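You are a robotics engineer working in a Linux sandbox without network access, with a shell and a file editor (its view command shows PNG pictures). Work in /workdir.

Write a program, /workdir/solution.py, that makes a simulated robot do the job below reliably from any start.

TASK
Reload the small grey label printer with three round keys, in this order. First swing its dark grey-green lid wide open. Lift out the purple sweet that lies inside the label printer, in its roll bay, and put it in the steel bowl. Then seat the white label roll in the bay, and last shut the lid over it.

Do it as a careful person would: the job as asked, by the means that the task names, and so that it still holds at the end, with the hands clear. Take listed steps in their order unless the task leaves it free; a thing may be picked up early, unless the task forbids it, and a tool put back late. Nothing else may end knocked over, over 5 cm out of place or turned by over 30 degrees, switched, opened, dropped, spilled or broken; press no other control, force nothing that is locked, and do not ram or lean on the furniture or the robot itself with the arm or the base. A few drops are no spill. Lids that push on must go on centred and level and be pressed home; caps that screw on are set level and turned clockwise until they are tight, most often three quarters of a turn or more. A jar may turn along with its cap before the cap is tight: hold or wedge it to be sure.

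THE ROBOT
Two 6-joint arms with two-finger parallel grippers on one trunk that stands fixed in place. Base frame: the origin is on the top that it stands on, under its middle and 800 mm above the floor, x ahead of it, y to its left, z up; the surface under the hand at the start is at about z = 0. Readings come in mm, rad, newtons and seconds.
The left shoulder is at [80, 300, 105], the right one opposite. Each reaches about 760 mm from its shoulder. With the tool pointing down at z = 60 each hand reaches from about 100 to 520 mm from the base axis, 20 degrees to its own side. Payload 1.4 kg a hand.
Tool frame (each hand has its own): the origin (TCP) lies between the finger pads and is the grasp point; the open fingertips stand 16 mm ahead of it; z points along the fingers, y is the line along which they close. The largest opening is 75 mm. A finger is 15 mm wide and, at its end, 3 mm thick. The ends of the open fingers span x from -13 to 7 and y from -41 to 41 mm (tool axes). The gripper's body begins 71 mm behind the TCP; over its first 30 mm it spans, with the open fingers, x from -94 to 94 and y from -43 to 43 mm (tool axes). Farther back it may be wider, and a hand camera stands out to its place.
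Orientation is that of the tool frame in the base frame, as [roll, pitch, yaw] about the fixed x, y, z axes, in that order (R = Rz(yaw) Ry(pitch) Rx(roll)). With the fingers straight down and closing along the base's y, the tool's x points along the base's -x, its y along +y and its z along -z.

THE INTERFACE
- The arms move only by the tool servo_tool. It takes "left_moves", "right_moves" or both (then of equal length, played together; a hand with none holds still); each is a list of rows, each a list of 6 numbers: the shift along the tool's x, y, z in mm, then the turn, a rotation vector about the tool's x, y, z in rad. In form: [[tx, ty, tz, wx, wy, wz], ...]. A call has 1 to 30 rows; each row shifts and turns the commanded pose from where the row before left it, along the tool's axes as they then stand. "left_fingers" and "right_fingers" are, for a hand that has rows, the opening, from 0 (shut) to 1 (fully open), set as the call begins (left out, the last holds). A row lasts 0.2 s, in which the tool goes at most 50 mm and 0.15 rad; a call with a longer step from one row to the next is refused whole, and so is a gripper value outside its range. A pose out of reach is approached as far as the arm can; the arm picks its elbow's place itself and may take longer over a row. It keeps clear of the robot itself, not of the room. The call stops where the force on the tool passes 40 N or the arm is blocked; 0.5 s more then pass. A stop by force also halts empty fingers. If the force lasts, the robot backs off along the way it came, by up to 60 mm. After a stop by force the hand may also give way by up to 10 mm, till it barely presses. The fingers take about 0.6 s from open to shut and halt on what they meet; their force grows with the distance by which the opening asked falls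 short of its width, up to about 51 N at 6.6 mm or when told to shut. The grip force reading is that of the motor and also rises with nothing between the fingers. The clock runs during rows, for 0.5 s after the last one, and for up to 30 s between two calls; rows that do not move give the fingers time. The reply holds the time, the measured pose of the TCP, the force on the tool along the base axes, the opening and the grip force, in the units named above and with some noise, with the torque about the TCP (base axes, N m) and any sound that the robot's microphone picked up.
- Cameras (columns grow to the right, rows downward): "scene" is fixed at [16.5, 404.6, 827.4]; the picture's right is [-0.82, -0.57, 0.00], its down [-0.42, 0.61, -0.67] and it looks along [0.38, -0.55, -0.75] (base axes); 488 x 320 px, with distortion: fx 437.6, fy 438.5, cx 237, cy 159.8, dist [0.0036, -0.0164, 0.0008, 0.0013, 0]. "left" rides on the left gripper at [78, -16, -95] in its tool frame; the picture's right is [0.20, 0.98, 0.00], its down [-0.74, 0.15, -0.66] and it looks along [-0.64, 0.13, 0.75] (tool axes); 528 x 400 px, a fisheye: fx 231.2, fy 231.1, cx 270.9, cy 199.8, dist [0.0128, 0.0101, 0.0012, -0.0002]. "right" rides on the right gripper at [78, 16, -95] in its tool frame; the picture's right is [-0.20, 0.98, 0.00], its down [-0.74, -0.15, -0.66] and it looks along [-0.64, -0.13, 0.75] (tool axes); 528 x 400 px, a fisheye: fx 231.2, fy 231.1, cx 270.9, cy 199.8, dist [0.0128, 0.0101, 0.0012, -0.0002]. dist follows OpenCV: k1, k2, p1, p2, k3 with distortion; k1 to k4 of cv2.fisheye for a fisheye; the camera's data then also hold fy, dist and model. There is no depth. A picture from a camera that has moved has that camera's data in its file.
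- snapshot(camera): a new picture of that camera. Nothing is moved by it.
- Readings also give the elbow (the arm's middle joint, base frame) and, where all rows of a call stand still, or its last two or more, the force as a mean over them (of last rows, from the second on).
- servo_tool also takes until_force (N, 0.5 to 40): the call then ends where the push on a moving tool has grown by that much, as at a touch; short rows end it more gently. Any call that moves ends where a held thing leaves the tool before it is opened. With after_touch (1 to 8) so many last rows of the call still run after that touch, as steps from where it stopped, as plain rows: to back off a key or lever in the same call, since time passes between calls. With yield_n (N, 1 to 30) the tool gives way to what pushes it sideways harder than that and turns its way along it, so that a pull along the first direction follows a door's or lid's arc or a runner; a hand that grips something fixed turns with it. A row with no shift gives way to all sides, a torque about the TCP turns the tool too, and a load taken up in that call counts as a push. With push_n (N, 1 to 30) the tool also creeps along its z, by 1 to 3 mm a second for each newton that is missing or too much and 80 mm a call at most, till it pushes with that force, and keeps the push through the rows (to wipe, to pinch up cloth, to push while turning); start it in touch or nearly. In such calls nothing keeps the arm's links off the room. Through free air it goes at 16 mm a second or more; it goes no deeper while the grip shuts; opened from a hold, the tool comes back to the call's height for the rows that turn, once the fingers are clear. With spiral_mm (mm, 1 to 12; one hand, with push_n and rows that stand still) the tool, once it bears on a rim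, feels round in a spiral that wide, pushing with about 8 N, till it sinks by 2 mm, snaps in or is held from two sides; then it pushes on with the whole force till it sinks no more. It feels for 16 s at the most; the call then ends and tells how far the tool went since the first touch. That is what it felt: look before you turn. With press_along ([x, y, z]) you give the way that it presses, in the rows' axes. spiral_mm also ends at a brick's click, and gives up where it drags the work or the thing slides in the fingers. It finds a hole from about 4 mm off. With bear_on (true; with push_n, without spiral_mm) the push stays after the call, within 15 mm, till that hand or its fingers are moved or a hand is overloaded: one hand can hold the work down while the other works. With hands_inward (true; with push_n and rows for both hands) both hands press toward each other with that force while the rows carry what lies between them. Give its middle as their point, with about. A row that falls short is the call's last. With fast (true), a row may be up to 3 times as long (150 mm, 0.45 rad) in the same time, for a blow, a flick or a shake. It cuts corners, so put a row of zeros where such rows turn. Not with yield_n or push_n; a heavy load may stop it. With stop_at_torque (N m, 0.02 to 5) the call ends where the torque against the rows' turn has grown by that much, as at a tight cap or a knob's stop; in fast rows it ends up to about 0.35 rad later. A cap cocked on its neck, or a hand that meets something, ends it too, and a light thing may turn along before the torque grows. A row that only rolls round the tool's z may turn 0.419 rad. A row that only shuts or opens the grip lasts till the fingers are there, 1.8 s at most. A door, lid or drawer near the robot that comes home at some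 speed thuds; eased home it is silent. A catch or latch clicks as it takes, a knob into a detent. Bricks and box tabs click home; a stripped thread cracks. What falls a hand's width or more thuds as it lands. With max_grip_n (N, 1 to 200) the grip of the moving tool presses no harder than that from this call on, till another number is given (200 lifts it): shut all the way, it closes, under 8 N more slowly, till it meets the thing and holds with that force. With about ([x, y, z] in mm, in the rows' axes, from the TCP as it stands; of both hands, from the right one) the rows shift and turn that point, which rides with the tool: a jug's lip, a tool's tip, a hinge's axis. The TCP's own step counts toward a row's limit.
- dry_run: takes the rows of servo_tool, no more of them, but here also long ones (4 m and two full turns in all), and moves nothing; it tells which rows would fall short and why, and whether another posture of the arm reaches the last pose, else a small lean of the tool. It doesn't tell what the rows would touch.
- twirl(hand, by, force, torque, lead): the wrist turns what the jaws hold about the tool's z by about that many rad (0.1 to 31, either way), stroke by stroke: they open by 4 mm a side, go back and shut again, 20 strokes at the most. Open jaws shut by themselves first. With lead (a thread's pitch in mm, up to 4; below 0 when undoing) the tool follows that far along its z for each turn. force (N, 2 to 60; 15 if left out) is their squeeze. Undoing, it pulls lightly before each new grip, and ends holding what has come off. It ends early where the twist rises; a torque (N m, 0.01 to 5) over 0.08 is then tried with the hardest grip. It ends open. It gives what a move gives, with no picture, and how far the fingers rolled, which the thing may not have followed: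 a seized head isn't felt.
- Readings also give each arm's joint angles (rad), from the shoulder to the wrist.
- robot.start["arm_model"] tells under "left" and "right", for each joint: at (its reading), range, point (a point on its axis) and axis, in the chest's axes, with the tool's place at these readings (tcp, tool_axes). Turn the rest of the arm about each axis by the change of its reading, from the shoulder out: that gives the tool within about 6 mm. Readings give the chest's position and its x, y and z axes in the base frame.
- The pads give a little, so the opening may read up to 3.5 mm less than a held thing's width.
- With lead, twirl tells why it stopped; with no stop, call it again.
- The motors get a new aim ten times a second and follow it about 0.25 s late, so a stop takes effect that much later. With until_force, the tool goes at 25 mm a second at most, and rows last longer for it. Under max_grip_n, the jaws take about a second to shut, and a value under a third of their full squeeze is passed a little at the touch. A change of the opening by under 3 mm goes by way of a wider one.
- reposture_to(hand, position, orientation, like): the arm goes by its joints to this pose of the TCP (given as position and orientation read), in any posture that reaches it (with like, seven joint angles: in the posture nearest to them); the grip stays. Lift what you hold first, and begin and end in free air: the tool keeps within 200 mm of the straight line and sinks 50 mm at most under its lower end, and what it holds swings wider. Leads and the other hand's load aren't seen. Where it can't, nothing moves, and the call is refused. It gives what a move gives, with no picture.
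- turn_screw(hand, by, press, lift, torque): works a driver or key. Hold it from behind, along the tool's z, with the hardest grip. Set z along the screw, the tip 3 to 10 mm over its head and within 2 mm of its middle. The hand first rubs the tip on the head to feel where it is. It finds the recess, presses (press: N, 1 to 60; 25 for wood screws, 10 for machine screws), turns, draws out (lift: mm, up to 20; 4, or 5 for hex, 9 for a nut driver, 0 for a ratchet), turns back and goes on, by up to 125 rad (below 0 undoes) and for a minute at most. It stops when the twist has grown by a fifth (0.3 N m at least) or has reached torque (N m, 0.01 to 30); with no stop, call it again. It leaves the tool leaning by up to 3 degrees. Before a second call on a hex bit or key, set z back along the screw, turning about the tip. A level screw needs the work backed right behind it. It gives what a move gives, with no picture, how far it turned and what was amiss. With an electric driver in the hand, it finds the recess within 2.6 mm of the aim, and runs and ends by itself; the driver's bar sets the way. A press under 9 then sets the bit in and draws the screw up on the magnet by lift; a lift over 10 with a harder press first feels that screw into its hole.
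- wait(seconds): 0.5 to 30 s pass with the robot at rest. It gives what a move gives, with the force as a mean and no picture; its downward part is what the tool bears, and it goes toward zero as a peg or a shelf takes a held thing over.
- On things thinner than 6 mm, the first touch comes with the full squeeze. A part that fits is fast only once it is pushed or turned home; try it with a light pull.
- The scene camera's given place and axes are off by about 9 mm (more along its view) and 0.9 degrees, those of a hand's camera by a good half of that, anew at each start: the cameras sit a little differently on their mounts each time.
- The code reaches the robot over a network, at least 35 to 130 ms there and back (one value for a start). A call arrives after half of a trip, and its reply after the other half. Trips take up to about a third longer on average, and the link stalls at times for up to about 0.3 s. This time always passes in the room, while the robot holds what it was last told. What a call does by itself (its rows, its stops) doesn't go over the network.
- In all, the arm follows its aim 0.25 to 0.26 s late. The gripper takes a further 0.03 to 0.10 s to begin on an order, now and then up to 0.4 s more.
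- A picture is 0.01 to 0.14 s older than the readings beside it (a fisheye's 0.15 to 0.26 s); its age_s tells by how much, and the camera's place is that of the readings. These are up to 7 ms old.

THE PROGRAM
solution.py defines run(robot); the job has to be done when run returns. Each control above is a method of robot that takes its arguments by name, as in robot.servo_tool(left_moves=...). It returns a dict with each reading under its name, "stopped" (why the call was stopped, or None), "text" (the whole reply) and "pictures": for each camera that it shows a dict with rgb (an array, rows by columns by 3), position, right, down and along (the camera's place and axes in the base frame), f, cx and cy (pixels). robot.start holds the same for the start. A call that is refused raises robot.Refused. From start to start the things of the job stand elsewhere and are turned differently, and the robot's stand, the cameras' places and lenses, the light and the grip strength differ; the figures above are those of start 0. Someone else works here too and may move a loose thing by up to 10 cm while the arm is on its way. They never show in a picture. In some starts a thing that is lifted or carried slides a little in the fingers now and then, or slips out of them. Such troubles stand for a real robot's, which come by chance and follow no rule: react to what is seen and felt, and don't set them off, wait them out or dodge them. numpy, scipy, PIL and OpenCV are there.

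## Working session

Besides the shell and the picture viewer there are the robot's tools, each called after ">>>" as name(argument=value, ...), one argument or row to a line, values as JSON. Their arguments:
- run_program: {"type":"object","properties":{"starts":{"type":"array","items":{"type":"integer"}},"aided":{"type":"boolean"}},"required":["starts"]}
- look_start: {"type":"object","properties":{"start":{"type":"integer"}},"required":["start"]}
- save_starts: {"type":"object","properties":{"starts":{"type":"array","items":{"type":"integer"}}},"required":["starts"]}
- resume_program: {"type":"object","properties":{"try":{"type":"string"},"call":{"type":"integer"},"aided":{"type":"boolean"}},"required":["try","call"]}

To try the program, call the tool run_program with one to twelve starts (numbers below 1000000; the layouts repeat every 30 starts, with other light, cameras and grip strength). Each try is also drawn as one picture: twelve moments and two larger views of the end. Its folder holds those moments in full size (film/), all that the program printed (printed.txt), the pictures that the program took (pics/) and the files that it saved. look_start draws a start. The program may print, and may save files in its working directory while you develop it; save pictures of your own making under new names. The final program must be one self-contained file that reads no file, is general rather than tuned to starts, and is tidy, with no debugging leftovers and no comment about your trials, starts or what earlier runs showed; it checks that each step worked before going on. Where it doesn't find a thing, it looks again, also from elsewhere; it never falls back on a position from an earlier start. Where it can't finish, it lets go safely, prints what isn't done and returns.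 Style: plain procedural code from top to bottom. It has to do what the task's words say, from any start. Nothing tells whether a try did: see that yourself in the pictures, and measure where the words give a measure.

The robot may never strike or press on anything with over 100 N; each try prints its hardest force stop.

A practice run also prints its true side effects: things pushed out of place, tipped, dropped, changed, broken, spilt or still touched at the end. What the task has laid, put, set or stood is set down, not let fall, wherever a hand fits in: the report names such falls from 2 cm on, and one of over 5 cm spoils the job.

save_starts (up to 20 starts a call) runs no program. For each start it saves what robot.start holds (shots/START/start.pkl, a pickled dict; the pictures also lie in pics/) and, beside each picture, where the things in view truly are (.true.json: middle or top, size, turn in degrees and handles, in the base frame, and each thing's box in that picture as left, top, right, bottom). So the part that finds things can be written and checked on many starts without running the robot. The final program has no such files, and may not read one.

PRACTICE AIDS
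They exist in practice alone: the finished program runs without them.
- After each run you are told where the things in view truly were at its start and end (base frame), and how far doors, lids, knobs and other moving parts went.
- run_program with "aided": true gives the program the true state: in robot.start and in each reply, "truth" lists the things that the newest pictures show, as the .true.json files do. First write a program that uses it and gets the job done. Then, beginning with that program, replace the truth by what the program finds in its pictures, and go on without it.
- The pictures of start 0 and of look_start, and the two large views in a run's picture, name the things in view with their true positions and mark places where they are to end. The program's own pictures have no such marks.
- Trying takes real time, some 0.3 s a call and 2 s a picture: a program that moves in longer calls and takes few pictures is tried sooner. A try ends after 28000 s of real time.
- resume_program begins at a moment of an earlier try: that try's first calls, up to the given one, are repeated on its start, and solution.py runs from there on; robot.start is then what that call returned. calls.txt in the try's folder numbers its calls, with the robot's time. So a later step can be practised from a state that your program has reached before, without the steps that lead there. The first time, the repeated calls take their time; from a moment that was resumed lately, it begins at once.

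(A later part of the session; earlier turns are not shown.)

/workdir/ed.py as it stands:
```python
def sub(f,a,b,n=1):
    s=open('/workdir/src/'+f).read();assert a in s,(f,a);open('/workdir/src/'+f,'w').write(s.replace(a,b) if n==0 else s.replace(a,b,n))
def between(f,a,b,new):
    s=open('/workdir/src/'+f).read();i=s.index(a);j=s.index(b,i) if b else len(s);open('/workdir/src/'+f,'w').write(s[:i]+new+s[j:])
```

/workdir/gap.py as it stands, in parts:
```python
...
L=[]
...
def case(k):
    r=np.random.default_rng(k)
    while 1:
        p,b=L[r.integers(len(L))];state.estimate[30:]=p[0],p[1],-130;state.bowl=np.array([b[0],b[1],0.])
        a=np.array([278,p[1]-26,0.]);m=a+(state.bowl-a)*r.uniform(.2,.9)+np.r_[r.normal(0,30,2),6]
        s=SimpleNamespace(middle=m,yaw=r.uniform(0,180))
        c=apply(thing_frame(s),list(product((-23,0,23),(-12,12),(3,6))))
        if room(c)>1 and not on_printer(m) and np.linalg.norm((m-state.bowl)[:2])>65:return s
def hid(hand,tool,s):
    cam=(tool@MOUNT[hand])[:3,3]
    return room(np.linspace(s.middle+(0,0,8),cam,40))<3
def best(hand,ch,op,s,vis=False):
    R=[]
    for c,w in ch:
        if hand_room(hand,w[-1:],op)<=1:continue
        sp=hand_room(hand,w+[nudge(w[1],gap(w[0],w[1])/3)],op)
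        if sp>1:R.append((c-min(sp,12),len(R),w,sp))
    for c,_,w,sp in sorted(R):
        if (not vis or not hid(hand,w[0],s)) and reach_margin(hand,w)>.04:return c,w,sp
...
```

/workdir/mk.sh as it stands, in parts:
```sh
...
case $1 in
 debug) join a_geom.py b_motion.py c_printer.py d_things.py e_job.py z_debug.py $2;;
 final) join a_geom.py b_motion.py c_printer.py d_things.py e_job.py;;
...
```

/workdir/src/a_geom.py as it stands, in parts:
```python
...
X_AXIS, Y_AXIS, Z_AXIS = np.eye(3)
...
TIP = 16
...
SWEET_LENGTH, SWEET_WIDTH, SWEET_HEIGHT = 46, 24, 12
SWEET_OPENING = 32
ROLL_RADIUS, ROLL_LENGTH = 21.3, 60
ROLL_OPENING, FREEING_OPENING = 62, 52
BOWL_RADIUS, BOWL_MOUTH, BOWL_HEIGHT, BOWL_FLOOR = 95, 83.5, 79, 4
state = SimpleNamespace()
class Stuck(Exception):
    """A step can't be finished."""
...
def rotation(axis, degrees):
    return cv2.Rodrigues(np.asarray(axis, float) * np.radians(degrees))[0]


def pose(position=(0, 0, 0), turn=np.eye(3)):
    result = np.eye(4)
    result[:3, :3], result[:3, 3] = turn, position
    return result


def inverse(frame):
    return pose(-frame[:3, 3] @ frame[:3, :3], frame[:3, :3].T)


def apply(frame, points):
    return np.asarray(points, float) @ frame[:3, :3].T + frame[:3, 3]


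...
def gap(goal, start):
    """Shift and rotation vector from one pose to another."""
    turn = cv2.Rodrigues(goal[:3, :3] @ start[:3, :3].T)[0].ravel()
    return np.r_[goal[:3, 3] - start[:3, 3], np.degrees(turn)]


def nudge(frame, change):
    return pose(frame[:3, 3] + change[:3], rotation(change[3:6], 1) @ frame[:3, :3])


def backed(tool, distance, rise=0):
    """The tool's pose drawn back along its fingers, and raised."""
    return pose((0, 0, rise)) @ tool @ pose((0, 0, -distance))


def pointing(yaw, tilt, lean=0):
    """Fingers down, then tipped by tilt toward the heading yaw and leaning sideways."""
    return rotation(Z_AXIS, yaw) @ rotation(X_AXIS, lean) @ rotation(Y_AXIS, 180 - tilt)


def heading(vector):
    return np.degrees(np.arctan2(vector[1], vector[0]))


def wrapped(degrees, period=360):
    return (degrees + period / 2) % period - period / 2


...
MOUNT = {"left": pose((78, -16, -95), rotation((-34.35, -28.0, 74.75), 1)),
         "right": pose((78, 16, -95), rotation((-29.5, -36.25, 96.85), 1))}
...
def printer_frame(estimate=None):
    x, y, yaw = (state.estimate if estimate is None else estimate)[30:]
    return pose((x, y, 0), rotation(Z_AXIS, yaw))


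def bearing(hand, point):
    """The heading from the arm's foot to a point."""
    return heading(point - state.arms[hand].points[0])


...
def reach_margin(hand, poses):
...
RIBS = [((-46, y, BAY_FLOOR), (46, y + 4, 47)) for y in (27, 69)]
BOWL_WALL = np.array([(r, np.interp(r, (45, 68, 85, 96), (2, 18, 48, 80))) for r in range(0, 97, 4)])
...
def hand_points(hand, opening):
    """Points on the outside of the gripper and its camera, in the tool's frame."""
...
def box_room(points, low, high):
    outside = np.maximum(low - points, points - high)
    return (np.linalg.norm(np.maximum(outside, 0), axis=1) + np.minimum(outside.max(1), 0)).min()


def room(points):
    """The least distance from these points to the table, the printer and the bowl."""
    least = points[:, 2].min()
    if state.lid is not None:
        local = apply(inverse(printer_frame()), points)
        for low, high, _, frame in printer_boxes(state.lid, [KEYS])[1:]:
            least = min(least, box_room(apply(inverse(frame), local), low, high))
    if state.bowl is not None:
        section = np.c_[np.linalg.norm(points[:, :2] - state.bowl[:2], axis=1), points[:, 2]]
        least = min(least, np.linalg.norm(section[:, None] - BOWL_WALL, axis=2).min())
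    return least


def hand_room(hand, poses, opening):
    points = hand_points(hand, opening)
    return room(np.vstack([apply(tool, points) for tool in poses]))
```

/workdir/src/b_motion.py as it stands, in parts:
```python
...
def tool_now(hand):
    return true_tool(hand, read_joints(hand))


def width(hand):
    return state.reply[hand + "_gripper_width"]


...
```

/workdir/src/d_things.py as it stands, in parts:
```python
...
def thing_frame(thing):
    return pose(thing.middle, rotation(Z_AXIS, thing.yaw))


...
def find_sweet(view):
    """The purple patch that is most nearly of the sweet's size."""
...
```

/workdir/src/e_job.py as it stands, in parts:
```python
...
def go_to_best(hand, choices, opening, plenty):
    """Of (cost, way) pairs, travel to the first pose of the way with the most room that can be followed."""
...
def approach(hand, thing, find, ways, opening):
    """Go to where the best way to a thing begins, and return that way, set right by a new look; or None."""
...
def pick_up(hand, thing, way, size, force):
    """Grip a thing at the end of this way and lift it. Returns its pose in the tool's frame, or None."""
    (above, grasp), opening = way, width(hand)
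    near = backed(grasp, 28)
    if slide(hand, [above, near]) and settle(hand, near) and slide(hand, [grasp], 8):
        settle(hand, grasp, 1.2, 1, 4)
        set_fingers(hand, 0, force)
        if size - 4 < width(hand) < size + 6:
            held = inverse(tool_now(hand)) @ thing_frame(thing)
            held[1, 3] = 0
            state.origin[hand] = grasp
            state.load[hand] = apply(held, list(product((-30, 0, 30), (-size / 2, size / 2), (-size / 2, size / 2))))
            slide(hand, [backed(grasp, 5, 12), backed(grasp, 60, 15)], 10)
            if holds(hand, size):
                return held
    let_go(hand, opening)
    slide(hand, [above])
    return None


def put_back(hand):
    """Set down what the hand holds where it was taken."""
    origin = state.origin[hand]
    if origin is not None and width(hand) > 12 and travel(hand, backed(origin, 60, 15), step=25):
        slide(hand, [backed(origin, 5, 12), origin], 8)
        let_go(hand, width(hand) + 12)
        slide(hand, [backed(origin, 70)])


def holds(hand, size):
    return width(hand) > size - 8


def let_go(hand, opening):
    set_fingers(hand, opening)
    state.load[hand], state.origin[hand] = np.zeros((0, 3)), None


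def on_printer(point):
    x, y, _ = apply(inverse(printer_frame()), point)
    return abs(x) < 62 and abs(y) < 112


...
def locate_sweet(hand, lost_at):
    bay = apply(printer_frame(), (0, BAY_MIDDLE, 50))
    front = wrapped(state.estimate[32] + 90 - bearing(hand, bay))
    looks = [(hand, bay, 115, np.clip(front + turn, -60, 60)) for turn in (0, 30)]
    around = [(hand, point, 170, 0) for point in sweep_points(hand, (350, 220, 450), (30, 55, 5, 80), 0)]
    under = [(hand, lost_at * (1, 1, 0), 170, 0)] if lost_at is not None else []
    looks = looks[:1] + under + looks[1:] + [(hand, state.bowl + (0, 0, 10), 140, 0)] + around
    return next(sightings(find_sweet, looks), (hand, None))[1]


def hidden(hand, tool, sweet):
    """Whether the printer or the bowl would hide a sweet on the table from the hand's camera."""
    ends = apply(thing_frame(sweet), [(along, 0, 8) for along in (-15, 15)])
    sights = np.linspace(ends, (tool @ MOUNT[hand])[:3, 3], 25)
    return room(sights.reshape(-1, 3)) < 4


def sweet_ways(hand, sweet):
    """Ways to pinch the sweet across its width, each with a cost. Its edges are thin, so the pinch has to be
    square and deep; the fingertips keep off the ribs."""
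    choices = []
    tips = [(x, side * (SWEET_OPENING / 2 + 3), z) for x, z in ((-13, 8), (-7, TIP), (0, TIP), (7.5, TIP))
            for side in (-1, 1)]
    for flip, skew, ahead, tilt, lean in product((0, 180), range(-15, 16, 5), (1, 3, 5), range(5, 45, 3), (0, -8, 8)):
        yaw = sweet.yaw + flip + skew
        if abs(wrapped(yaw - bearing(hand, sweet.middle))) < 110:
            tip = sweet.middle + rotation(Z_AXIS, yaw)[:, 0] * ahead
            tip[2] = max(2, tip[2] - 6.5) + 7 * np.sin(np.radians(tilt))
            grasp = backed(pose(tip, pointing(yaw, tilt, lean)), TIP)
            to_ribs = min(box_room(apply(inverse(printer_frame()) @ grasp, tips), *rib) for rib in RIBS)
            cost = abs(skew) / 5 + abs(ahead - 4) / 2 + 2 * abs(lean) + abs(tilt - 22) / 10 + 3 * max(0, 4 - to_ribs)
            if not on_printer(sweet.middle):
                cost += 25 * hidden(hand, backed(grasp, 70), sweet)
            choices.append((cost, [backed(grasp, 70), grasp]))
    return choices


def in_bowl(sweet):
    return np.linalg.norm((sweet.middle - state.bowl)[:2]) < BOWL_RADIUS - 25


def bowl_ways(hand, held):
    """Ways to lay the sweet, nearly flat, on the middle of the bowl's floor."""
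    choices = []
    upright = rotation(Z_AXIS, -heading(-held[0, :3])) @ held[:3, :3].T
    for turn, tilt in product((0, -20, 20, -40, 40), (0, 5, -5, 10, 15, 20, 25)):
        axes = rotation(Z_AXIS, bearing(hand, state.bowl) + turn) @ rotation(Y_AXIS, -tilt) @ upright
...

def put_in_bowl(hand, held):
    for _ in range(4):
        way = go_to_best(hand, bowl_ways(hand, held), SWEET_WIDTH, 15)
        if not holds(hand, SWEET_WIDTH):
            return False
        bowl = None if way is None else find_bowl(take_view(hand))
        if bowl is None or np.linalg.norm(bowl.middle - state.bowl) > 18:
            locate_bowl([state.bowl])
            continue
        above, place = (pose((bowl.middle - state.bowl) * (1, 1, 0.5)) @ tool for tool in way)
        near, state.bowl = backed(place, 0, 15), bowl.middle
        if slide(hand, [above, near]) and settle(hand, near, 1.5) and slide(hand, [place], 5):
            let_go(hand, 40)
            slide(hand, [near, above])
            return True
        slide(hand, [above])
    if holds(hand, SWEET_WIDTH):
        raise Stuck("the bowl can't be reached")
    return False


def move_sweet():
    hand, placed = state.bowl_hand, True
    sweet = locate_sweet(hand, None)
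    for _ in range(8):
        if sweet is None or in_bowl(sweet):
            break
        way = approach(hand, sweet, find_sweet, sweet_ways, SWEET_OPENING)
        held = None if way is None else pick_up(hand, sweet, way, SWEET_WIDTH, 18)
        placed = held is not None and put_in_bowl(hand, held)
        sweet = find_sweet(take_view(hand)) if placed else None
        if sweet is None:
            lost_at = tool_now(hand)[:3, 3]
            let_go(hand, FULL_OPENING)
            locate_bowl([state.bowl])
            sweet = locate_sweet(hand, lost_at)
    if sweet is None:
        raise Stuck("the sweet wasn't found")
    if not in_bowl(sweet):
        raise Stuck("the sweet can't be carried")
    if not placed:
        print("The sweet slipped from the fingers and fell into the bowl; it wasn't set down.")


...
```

View /workdir/m.png

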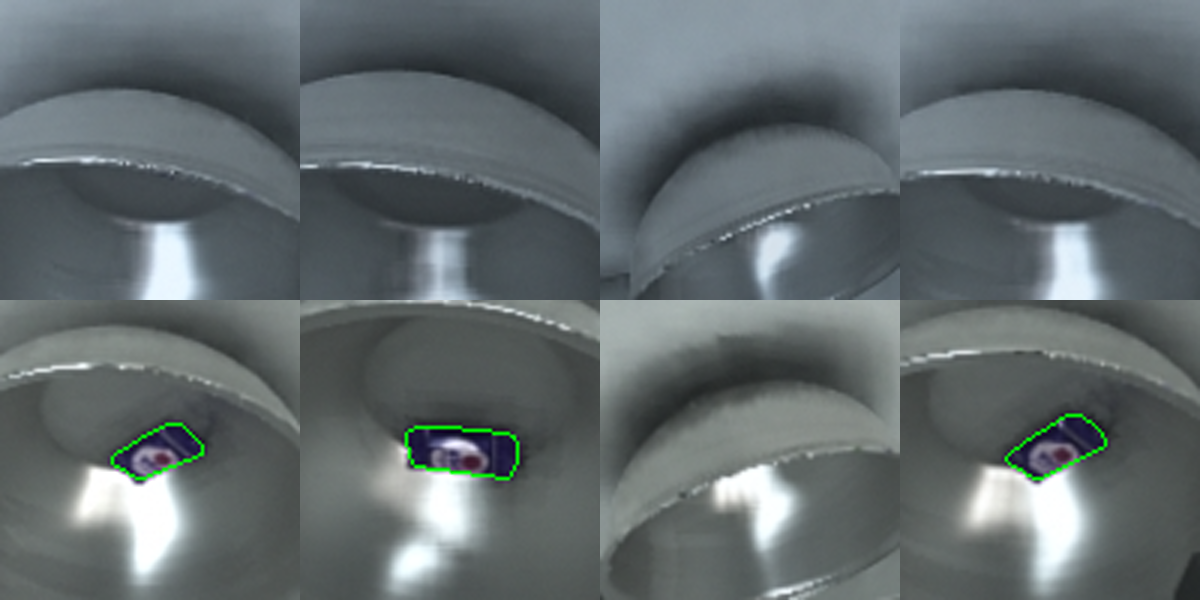

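```bash
cd /workdir && python3 - <<'E'
from ed import *
sub('a_geom.py','''    """The least distance from these points to the table, the printer and the bowl."""''','''    """The least distance from these points to the table, the printer and the bowl. The bowl's wall counts as
    thicker toward the rim, which could otherwise pass between the points."""''')
sub('a_geom.py','least = min(least, np.linalg.norm(section[:, None] - BOWL_WALL, axis=2).min())','least = min(least, (np.linalg.norm(section[:, None] - BOWL_WALL, axis=2) - BOWL_WALL[:, 1] / 6).min())')
sub('a_geom.py','SWEET_OPENING = 32\n','SWEET_PLAY = 8\n')
sub('e_job.py','''    looks = looks[:1] + under + looks[1:] + [(hand, state.bowl + (0, 0, 10), 140, 0)] + around
''','''    over_bowl = [(hand, state.bowl + rotation(Z_AXIS, bearing(hand, state.bowl)) @ (beyond, 0, 10), 170, 0)
                 for beyond in (50, 80)]
    looks = looks[:1] + under + over_bowl + looks[1:] + around
''')
between('e_job.py','def sweet_ways(hand, sweet):','        yaw = sweet.yaw + flip + skew','''def sweet_ways(hand, sweet):
    """Ways to pinch the sweet across its width, or on the table from end to end too, each with a cost.
    Its edges are thin, so the pinch has to be square and deep; the fingertips keep off the ribs."""
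    choices, flips = [], range(0, 360, 180 if on_printer(sweet.middle) else 90)
    tips = [(x, side * ((SWEET_WIDTH + SWEET_PLAY) / 2 + 3), z) for x, z in ((-13, 8), (-7, TIP), (0, TIP), (7.5, TIP))
            for side in (-1, 1)]
    for flip, skew, ahead, tilt, lean in product(flips, range(-15, 16, 5), (1, 3, 5), range(5, 45, 3), (0, -8, 8)):
''')
sub('e_job.py','cost += 25 * hidden(hand, backed(grasp, 70), sweet)','cost += flip % 180 / 30 + 25 * hidden(hand, backed(grasp, 70), sweet)')
sub('e_job.py','''def put_in_bowl(hand, held):
    for _ in range(4):
        way = go_to_best(hand, bowl_ways(hand, held), SWEET_WIDTH, 15)
        if not holds(hand, SWEET_WIDTH):''','''def put_in_bowl(hand, held, size):
    for _ in range(4):
        way = go_to_best(hand, bowl_ways(hand, held), size, 15)
        if not holds(hand, size):''')
sub('e_job.py','''            let_go(hand, 40)
''','''            let_go(hand, size + 2 * SWEET_PLAY)
''')
sub('e_job.py','''    if holds(hand, SWEET_WIDTH):
        raise Stuck("the bowl can't be reached")
    return False
''','''    if holds(hand, size):
        raise Stuck("the bowl can't be reached")
    return False


def carry_sweet(hand, sweet):
    """Whether the sweet got picked up and set down in the bowl."""
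    opening = SWEET_PLAY + (SWEET_WIDTH if on_printer(sweet.middle) else SWEET_LENGTH)
    way = approach(hand, sweet, find_sweet, sweet_ways, opening)
    if way is None:
        return False
    size = SWEET_WIDTH if abs(wrapped(heading(way[-1][:3, 1]) - sweet.yaw, 180)) > 45 else SWEET_LENGTH
    held = pick_up(hand, sweet, way, size, 18)
    return held is not None and put_in_bowl(hand, held, size)
''')
sub('e_job.py','''        way = approach(hand, sweet, find_sweet, sweet_ways, SWEET_OPENING)
        held = None if way is None else pick_up(hand, sweet, way, SWEET_WIDTH, 18)
        placed = held is not None and put_in_bowl(hand, held)
''','''        placed = carry_sweet(hand, sweet)
''')
E
grep -n SWEET_OPENING src/[a-e]_*.py
cat > t17.py <<'E'
exec(open('gap.py').read().split("def hid(")[0])
from collections import Counter
# placing: best way for each layout
for size,flip in((24,0),(46,90)):
  out=[]
  for p,b in L[::2]:
    state.estimate[30:]=p[0],p[1],-130;state.bowl=np.array([b[0],b[1],0.]);row=[]
    for tilt in(14,26,38):
        g=backed(pose((0,0,0),pointing(flip,tilt)),11);held=inverse(g)
        R=[]
        for c,w in bowl_ways('left',held):
            sp=hand_room('left',w+[nudge(w[1],gap(w[0],w[1])/3)],size)
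            if sp>1 and reach_margin('left',w)>.04:R.append((c-min(sp,15),c,sp))
        row.append('%d/%.0f/%.0f'%(len(R),*min(R)[1:]) if R else 'NONE')
    out.append(' '.join(row))
  print(size,' | '.join(out))
def one(k):
    s=case(k);ch=sorted(sweet_ways('left',s),key=lambda c:c[0]);best=None
    for c,w in ch:
        if best and c-12>best[0]:break
        sp=hand_room('left',w[-1:],54)
        if sp<=1 or best and c-min(sp,12)>=best[0]:continue
        sp=hand_room('left',w+[nudge(w[1],gap(w[0],w[1])/3)],54)
        if sp>1 and (not best or c-min(sp,12)<best[0]) and reach_margin('left',w)>.04:best=(c-min(sp,12),c,sp,w)
    x,y,_=apply(inverse(printer_frame()),s.middle)
    kind='-' if not best else 'h' if hidden('left',best[3][0],s) else 'W' if abs(wrapped(heading(best[3][-1][:3,1])-s.yaw,180))>45 else 'L'
    return kind,round(np.linalg.norm((s.middle-state.bowl)[:2])),round(x),round(wrapped(s.yaw-heading(state.bowl-s.middle),180))
R=Pool(2).map(one,range(80));print(Counter(r[0] for r in R),[r for r in R if r[0] in'-h'])
E
time OMP_NUM_THREADS=1 python3 t17.py
```

```text
24 16/2/10 14/0/7 10/1/7 | 30/2/10 20/1/9 10/1/7 | 12/4/10 9/1/8 9/1/7 | 6/5/10 3/2/6 6/1/7 | 19/2/10 17/1/9 10/1/7 | 15/4/10 14/0/7 10/1/7 | 22/2/10 19/1/9 10/1/7 | 30/2/10 20/1/9 10/1/7 | 19/2/10 14/0/7 10/1/7 | 19/2/10 16/1/9 10/1/7 | 30/2/10 20/1/9 10/1/7 | 14/4/10 14/0/7 10/1/7 | 19/2/10 17/1/9 10/1/7 | 6/5/10 4/2/6 6/1/7 | 14/4/10 14/0/7 10/1/7
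46 16/2/10 14/0/7 10/1/7 | 30/2/10 20/1/9 10/1/7 | 12/4/10 9/1/8 9/1/7 | 6/5/10 3/2/6 6/1/7 | 19/2/10 17/1/9 10/1/7 | 15/4/10 14/0/7 10/1/7 | 22/2/10 19/1/9 10/1/7 | 30/2/10 20/1/9 10/1/7 | 19/2/10 14/0/7 10/1/7 | 19/2/10 16/1/9 10/1/7 | 30/2/10 20/1/9 10/1/7 | 14/4/10 14/0/7 10/1/7 | 19/2/10 17/1/9 10/1/7 | 6/5/10 4/2/6 6/1/7 | 14/4/10 14/0/7 10/1/7
Counter({'-': 31, 'W': 27, 'h': 11, 'L': 11}) [('h', 151, -106, 88), ('-', 172, -76, -19), ('-', 102, -222, 66), ('-', 172, -78, -25), ('h', 203, -80, -73), ('-', 118, -156, -14), ('-', 88, -174, -84), ('-', 106, -149, 62), ('-', 115, -130, 75), ('h', 121, -194, 73), ('h', 169, -88, 78), ('h', 113, -143, -86), ('-', 78, -248, -33), ('-', 191, -65, -27), ('-', 142, -106, 25), ('-', 130, -209, -25), ('-', 133, -126, 43), ('-', 111, -214, -79), ('-', 116, -177, -44), ('-', 134, -122, -18), ('-', 109, -151, 80), ('-', 108, -240, -88), ('-', 102, -254, -24), ('-', 132, -171, 64), ('-', 114, -237, -44), ('-', 101, -258, -17), ('h', 132, -133, -10), ('-', 107, -235, 23), ('-', 263, -67, -29), ('-', 94, -265, 40), ('-', 107, -154, 34), ('h', 133, -166, -69), ('-', 273, -82, 66), ('-', 88, -203, 51), ('h', 142, -217, 7), ('-', 92, -234, 80), ('h', 112, -144, -3), ('-', 167, -92, -19), ('h', 136, -184, 55), ('h', 125, -139, 24), ('-', 101, -168, 79), ('-', 269, -71, -29)]
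real	8m4.313s
user	14m4.132s
sys	0m0.471s
```

```bash
cd /workdir && python3 - <<'E'
from ed import *
sub('a_geom.py','''    """The least distance from these points to the table, the printer and the bowl. The bowl's wall counts as
    thicker toward the rim, which could otherwise pass between the points."""''','''    """The least distance from these points to the table, the printer and the bowl."""''')
sub('a_geom.py','least = min(least, (np.linalg.norm(section[:, None] - BOWL_WALL, axis=2) - BOWL_WALL[:, 1] / 6).min())','least = min(least, np.linalg.norm(section[:, None] - BOWL_WALL, axis=2).min())')
between('e_job.py','def hidden(hand, tool, sweet):','def in_bowl(','''def hidden(hand, tool, sweet):
    """Whether the printer or the bowl would hide a sweet on the table from the hand's camera."""
    ends = apply(thing_frame(sweet), [(along, 0, 8) for along in (-15, 15)])
    sights = np.linspace(ends, (tool @ MOUNT[hand])[:3, 3], 25)
    return not on_printer(sweet.middle) and room(sights.reshape(-1, 3)) < 4


def bowl_overlap(points):
    """How far the bowl would have to give way for these points to be well outside it."""
    low = points[points[:, 2] < BOWL_HEIGHT + 8]
    wall = np.interp(low[:, 2], BOWL_WALL[:, 1], BOWL_WALL[:, 0]) + 8
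    return np.max(wall - np.linalg.norm(low[:, :2] - state.bowl[:2], axis=1), initial=0)


def sweet_ways(hand, sweet):
    """Ways to pinch the sweet across its width, or on the table from end to end too, each with a cost.
    Its edges are thin, so the pinch has to be square and deep; the fingertips keep off the ribs."""
    choices, flips = [], range(0, 360, 180 if on_printer(sweet.middle) else 90)
    tips = [(x, side * ((SWEET_WIDTH + SWEET_PLAY) / 2 + 3), z) for x, z in ((-13, 8), (-7, TIP), (0, TIP), (7.5, TIP))
            for side in (-1, 1)]
    swept = np.vstack([hand_points(hand, width(hand)) - Z_AXIS * back for back in (0, 25, 50)])
    for flip, skew, ahead, tilt, lean in product(flips, range(-15, 16, 5), (1, 3, 5), range(5, 45, 3), (0, -8, 8)):
        yaw = sweet.yaw + flip + skew
        if abs(wrapped(yaw - bearing(hand, sweet.middle))) < 110:
            tip = sweet.middle + rotation(Z_AXIS, yaw)[:, 0] * ahead
            tip[2] = max(2, tip[2] - 6.5) + 7 * np.sin(np.radians(tilt))
            grasp = backed(pose(tip, pointing(yaw, tilt, lean)), TIP)
            above, overlap = backed(grasp, 70), bowl_overlap(apply(grasp, swept))
            to_ribs = min(box_room(apply(inverse(printer_frame()) @ grasp, tips), *rib) for rib in RIBS)
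            cost = abs(skew) / 5 + abs(ahead - 4) / 2 + 2 * abs(lean) + abs(tilt - 22) / 10 + 3 * max(0, 4 - to_ribs)
            if overlap < 32:
                choices.append((cost + flip % 180 / 30 + 2 * overlap + 10 * hidden(hand, above, sweet), [above, grasp]))
    return choices


''')
sub('e_job.py','''    """Whether the sweet got picked up and set down in the bowl."""
    opening = SWEET_PLAY + (SWEET_WIDTH if on_printer(sweet.middle) else SWEET_LENGTH)
    way = approach(hand, sweet, find_sweet, sweet_ways, opening)
''','''    """Whether the sweet got picked up and set down in the bowl."""
    def find_again(view):
        return sweet if hidden(hand, tool_now(hand), sweet) else find_sweet(view)

    opening = SWEET_PLAY + (SWEET_WIDTH if on_printer(sweet.middle) else SWEET_LENGTH)
    way = approach(hand, sweet, find_again, sweet_ways, opening)
''')
s=open('t17.py').read()
s=s[:s.index('# placing')]+"state.reply={'left_gripper_width':54}\n"+s[s.index('def one('):]
s=s.replace("    return kind,","    ov=-1 if not best else round(bowl_overlap(apply(best[3][-1],hand_points('left',54))))\n    return kind,ov,").replace("[r for r in R if r[0] in'-h']","[r for r in R if r[0]=='-'],sorted(r[1] for r in R)")
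open('t17.py','w').write(s)
E
time OMP_NUM_THREADS=1 timeout 560 python3 t17.py
```

```text
Counter({'W': 34, 'L': 25, 'h': 14, '-': 7}) [('-', -1, 172, -76, -19), ('-', -1, 79, -252, -48), ('-', -1, 191, -65, -27), ('-', -1, 74, -175, -62), ('-', -1, 263, -67, -29), ('-', -1, 273, -82, 66), ('-', -1, 269, -71, -29)] [-1, -1, -1, -1, -1, -1, -1, 0, 0, 0, 0, 0, 0, 0, 0, 0, 0, 0, 0, 0, 0, 0, 0, 0, 0, 0, 0, 0, 0, 0, 0, 0, 0, 0, 0, 0, 0, 0, 0, 0, 0, 0, 0, 0, 0, 0, 0, 0, 0, 0, 0, 0, 0, 0, 0, 0, 0, 1, 1, 1, 2, 5, 5, 6, 7, 10, 12, 14, 16, 16, 20, 22, 22, 23, 24, 25, 29, 31, 32, 32]
real	4m16.539s
user	7m47.698s
sys	0m0.493s
```

```bash
cd /workdir && ls src && cat mk.sh && cat src/x_drop.py && wc -l src/*.py
```

```text
a_geom.py
b_motion.py
c_printer.py
d_things.py
e_job.py
x_drop.py
x_dry.py
x_probe.py
z_debug.py
z_inject.py
z_truth.py
#!/bin/bash
cd /workdir/src
join(){ python3 -c "import sys;print('\n\n\n'.join(open(f).read().strip('\n') for f in sys.argv[1:]))" "$@"; }
case $1 in
 debug) join a_geom.py b_motion.py c_printer.py d_things.py e_job.py z_debug.py $2;;
 final) join a_geom.py b_motion.py c_printer.py d_things.py e_job.py;;
esac > ../solution.py
python3 -m py_compile ../solution.py
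_pib=put_in_bowl;_first=[True]
def put_in_bowl(hand,held):
    if _first:
        _first.clear();r=np.random.default_rng(int(abs(state.estimate[30])*1e4))
        t=tool_now(hand);d=(state.bowl-t[:3,3])*(1,1,0);n=np.linalg.norm(d)
        goal=pose(unit(d)*(n-r.uniform(100,130))+np.r_[r.normal(0,12,2),15])@t@pose(turn=rotation(Z_AXIS,r.uniform(-50,50)))
        log('INJECT',travel(hand,goal,step=25),goal[:3,3])
        set_fingers(hand,34);set_fingers(hand,2)
    return _pib(hand,held)
def seat_roll():pass
def shut_lid():pass
  296 src/a_geom.py
  154 src/b_motion.py
  299 src/c_printer.py
  232 src/d_things.py
  590 src/e_job.py
   11 src/x_drop.py
   11 src/x_dry.py
   35 src/x_probe.py
   49 src/z_debug.py
   14 src/z_inject.py
   16 src/z_truth.py
 1707 total
```

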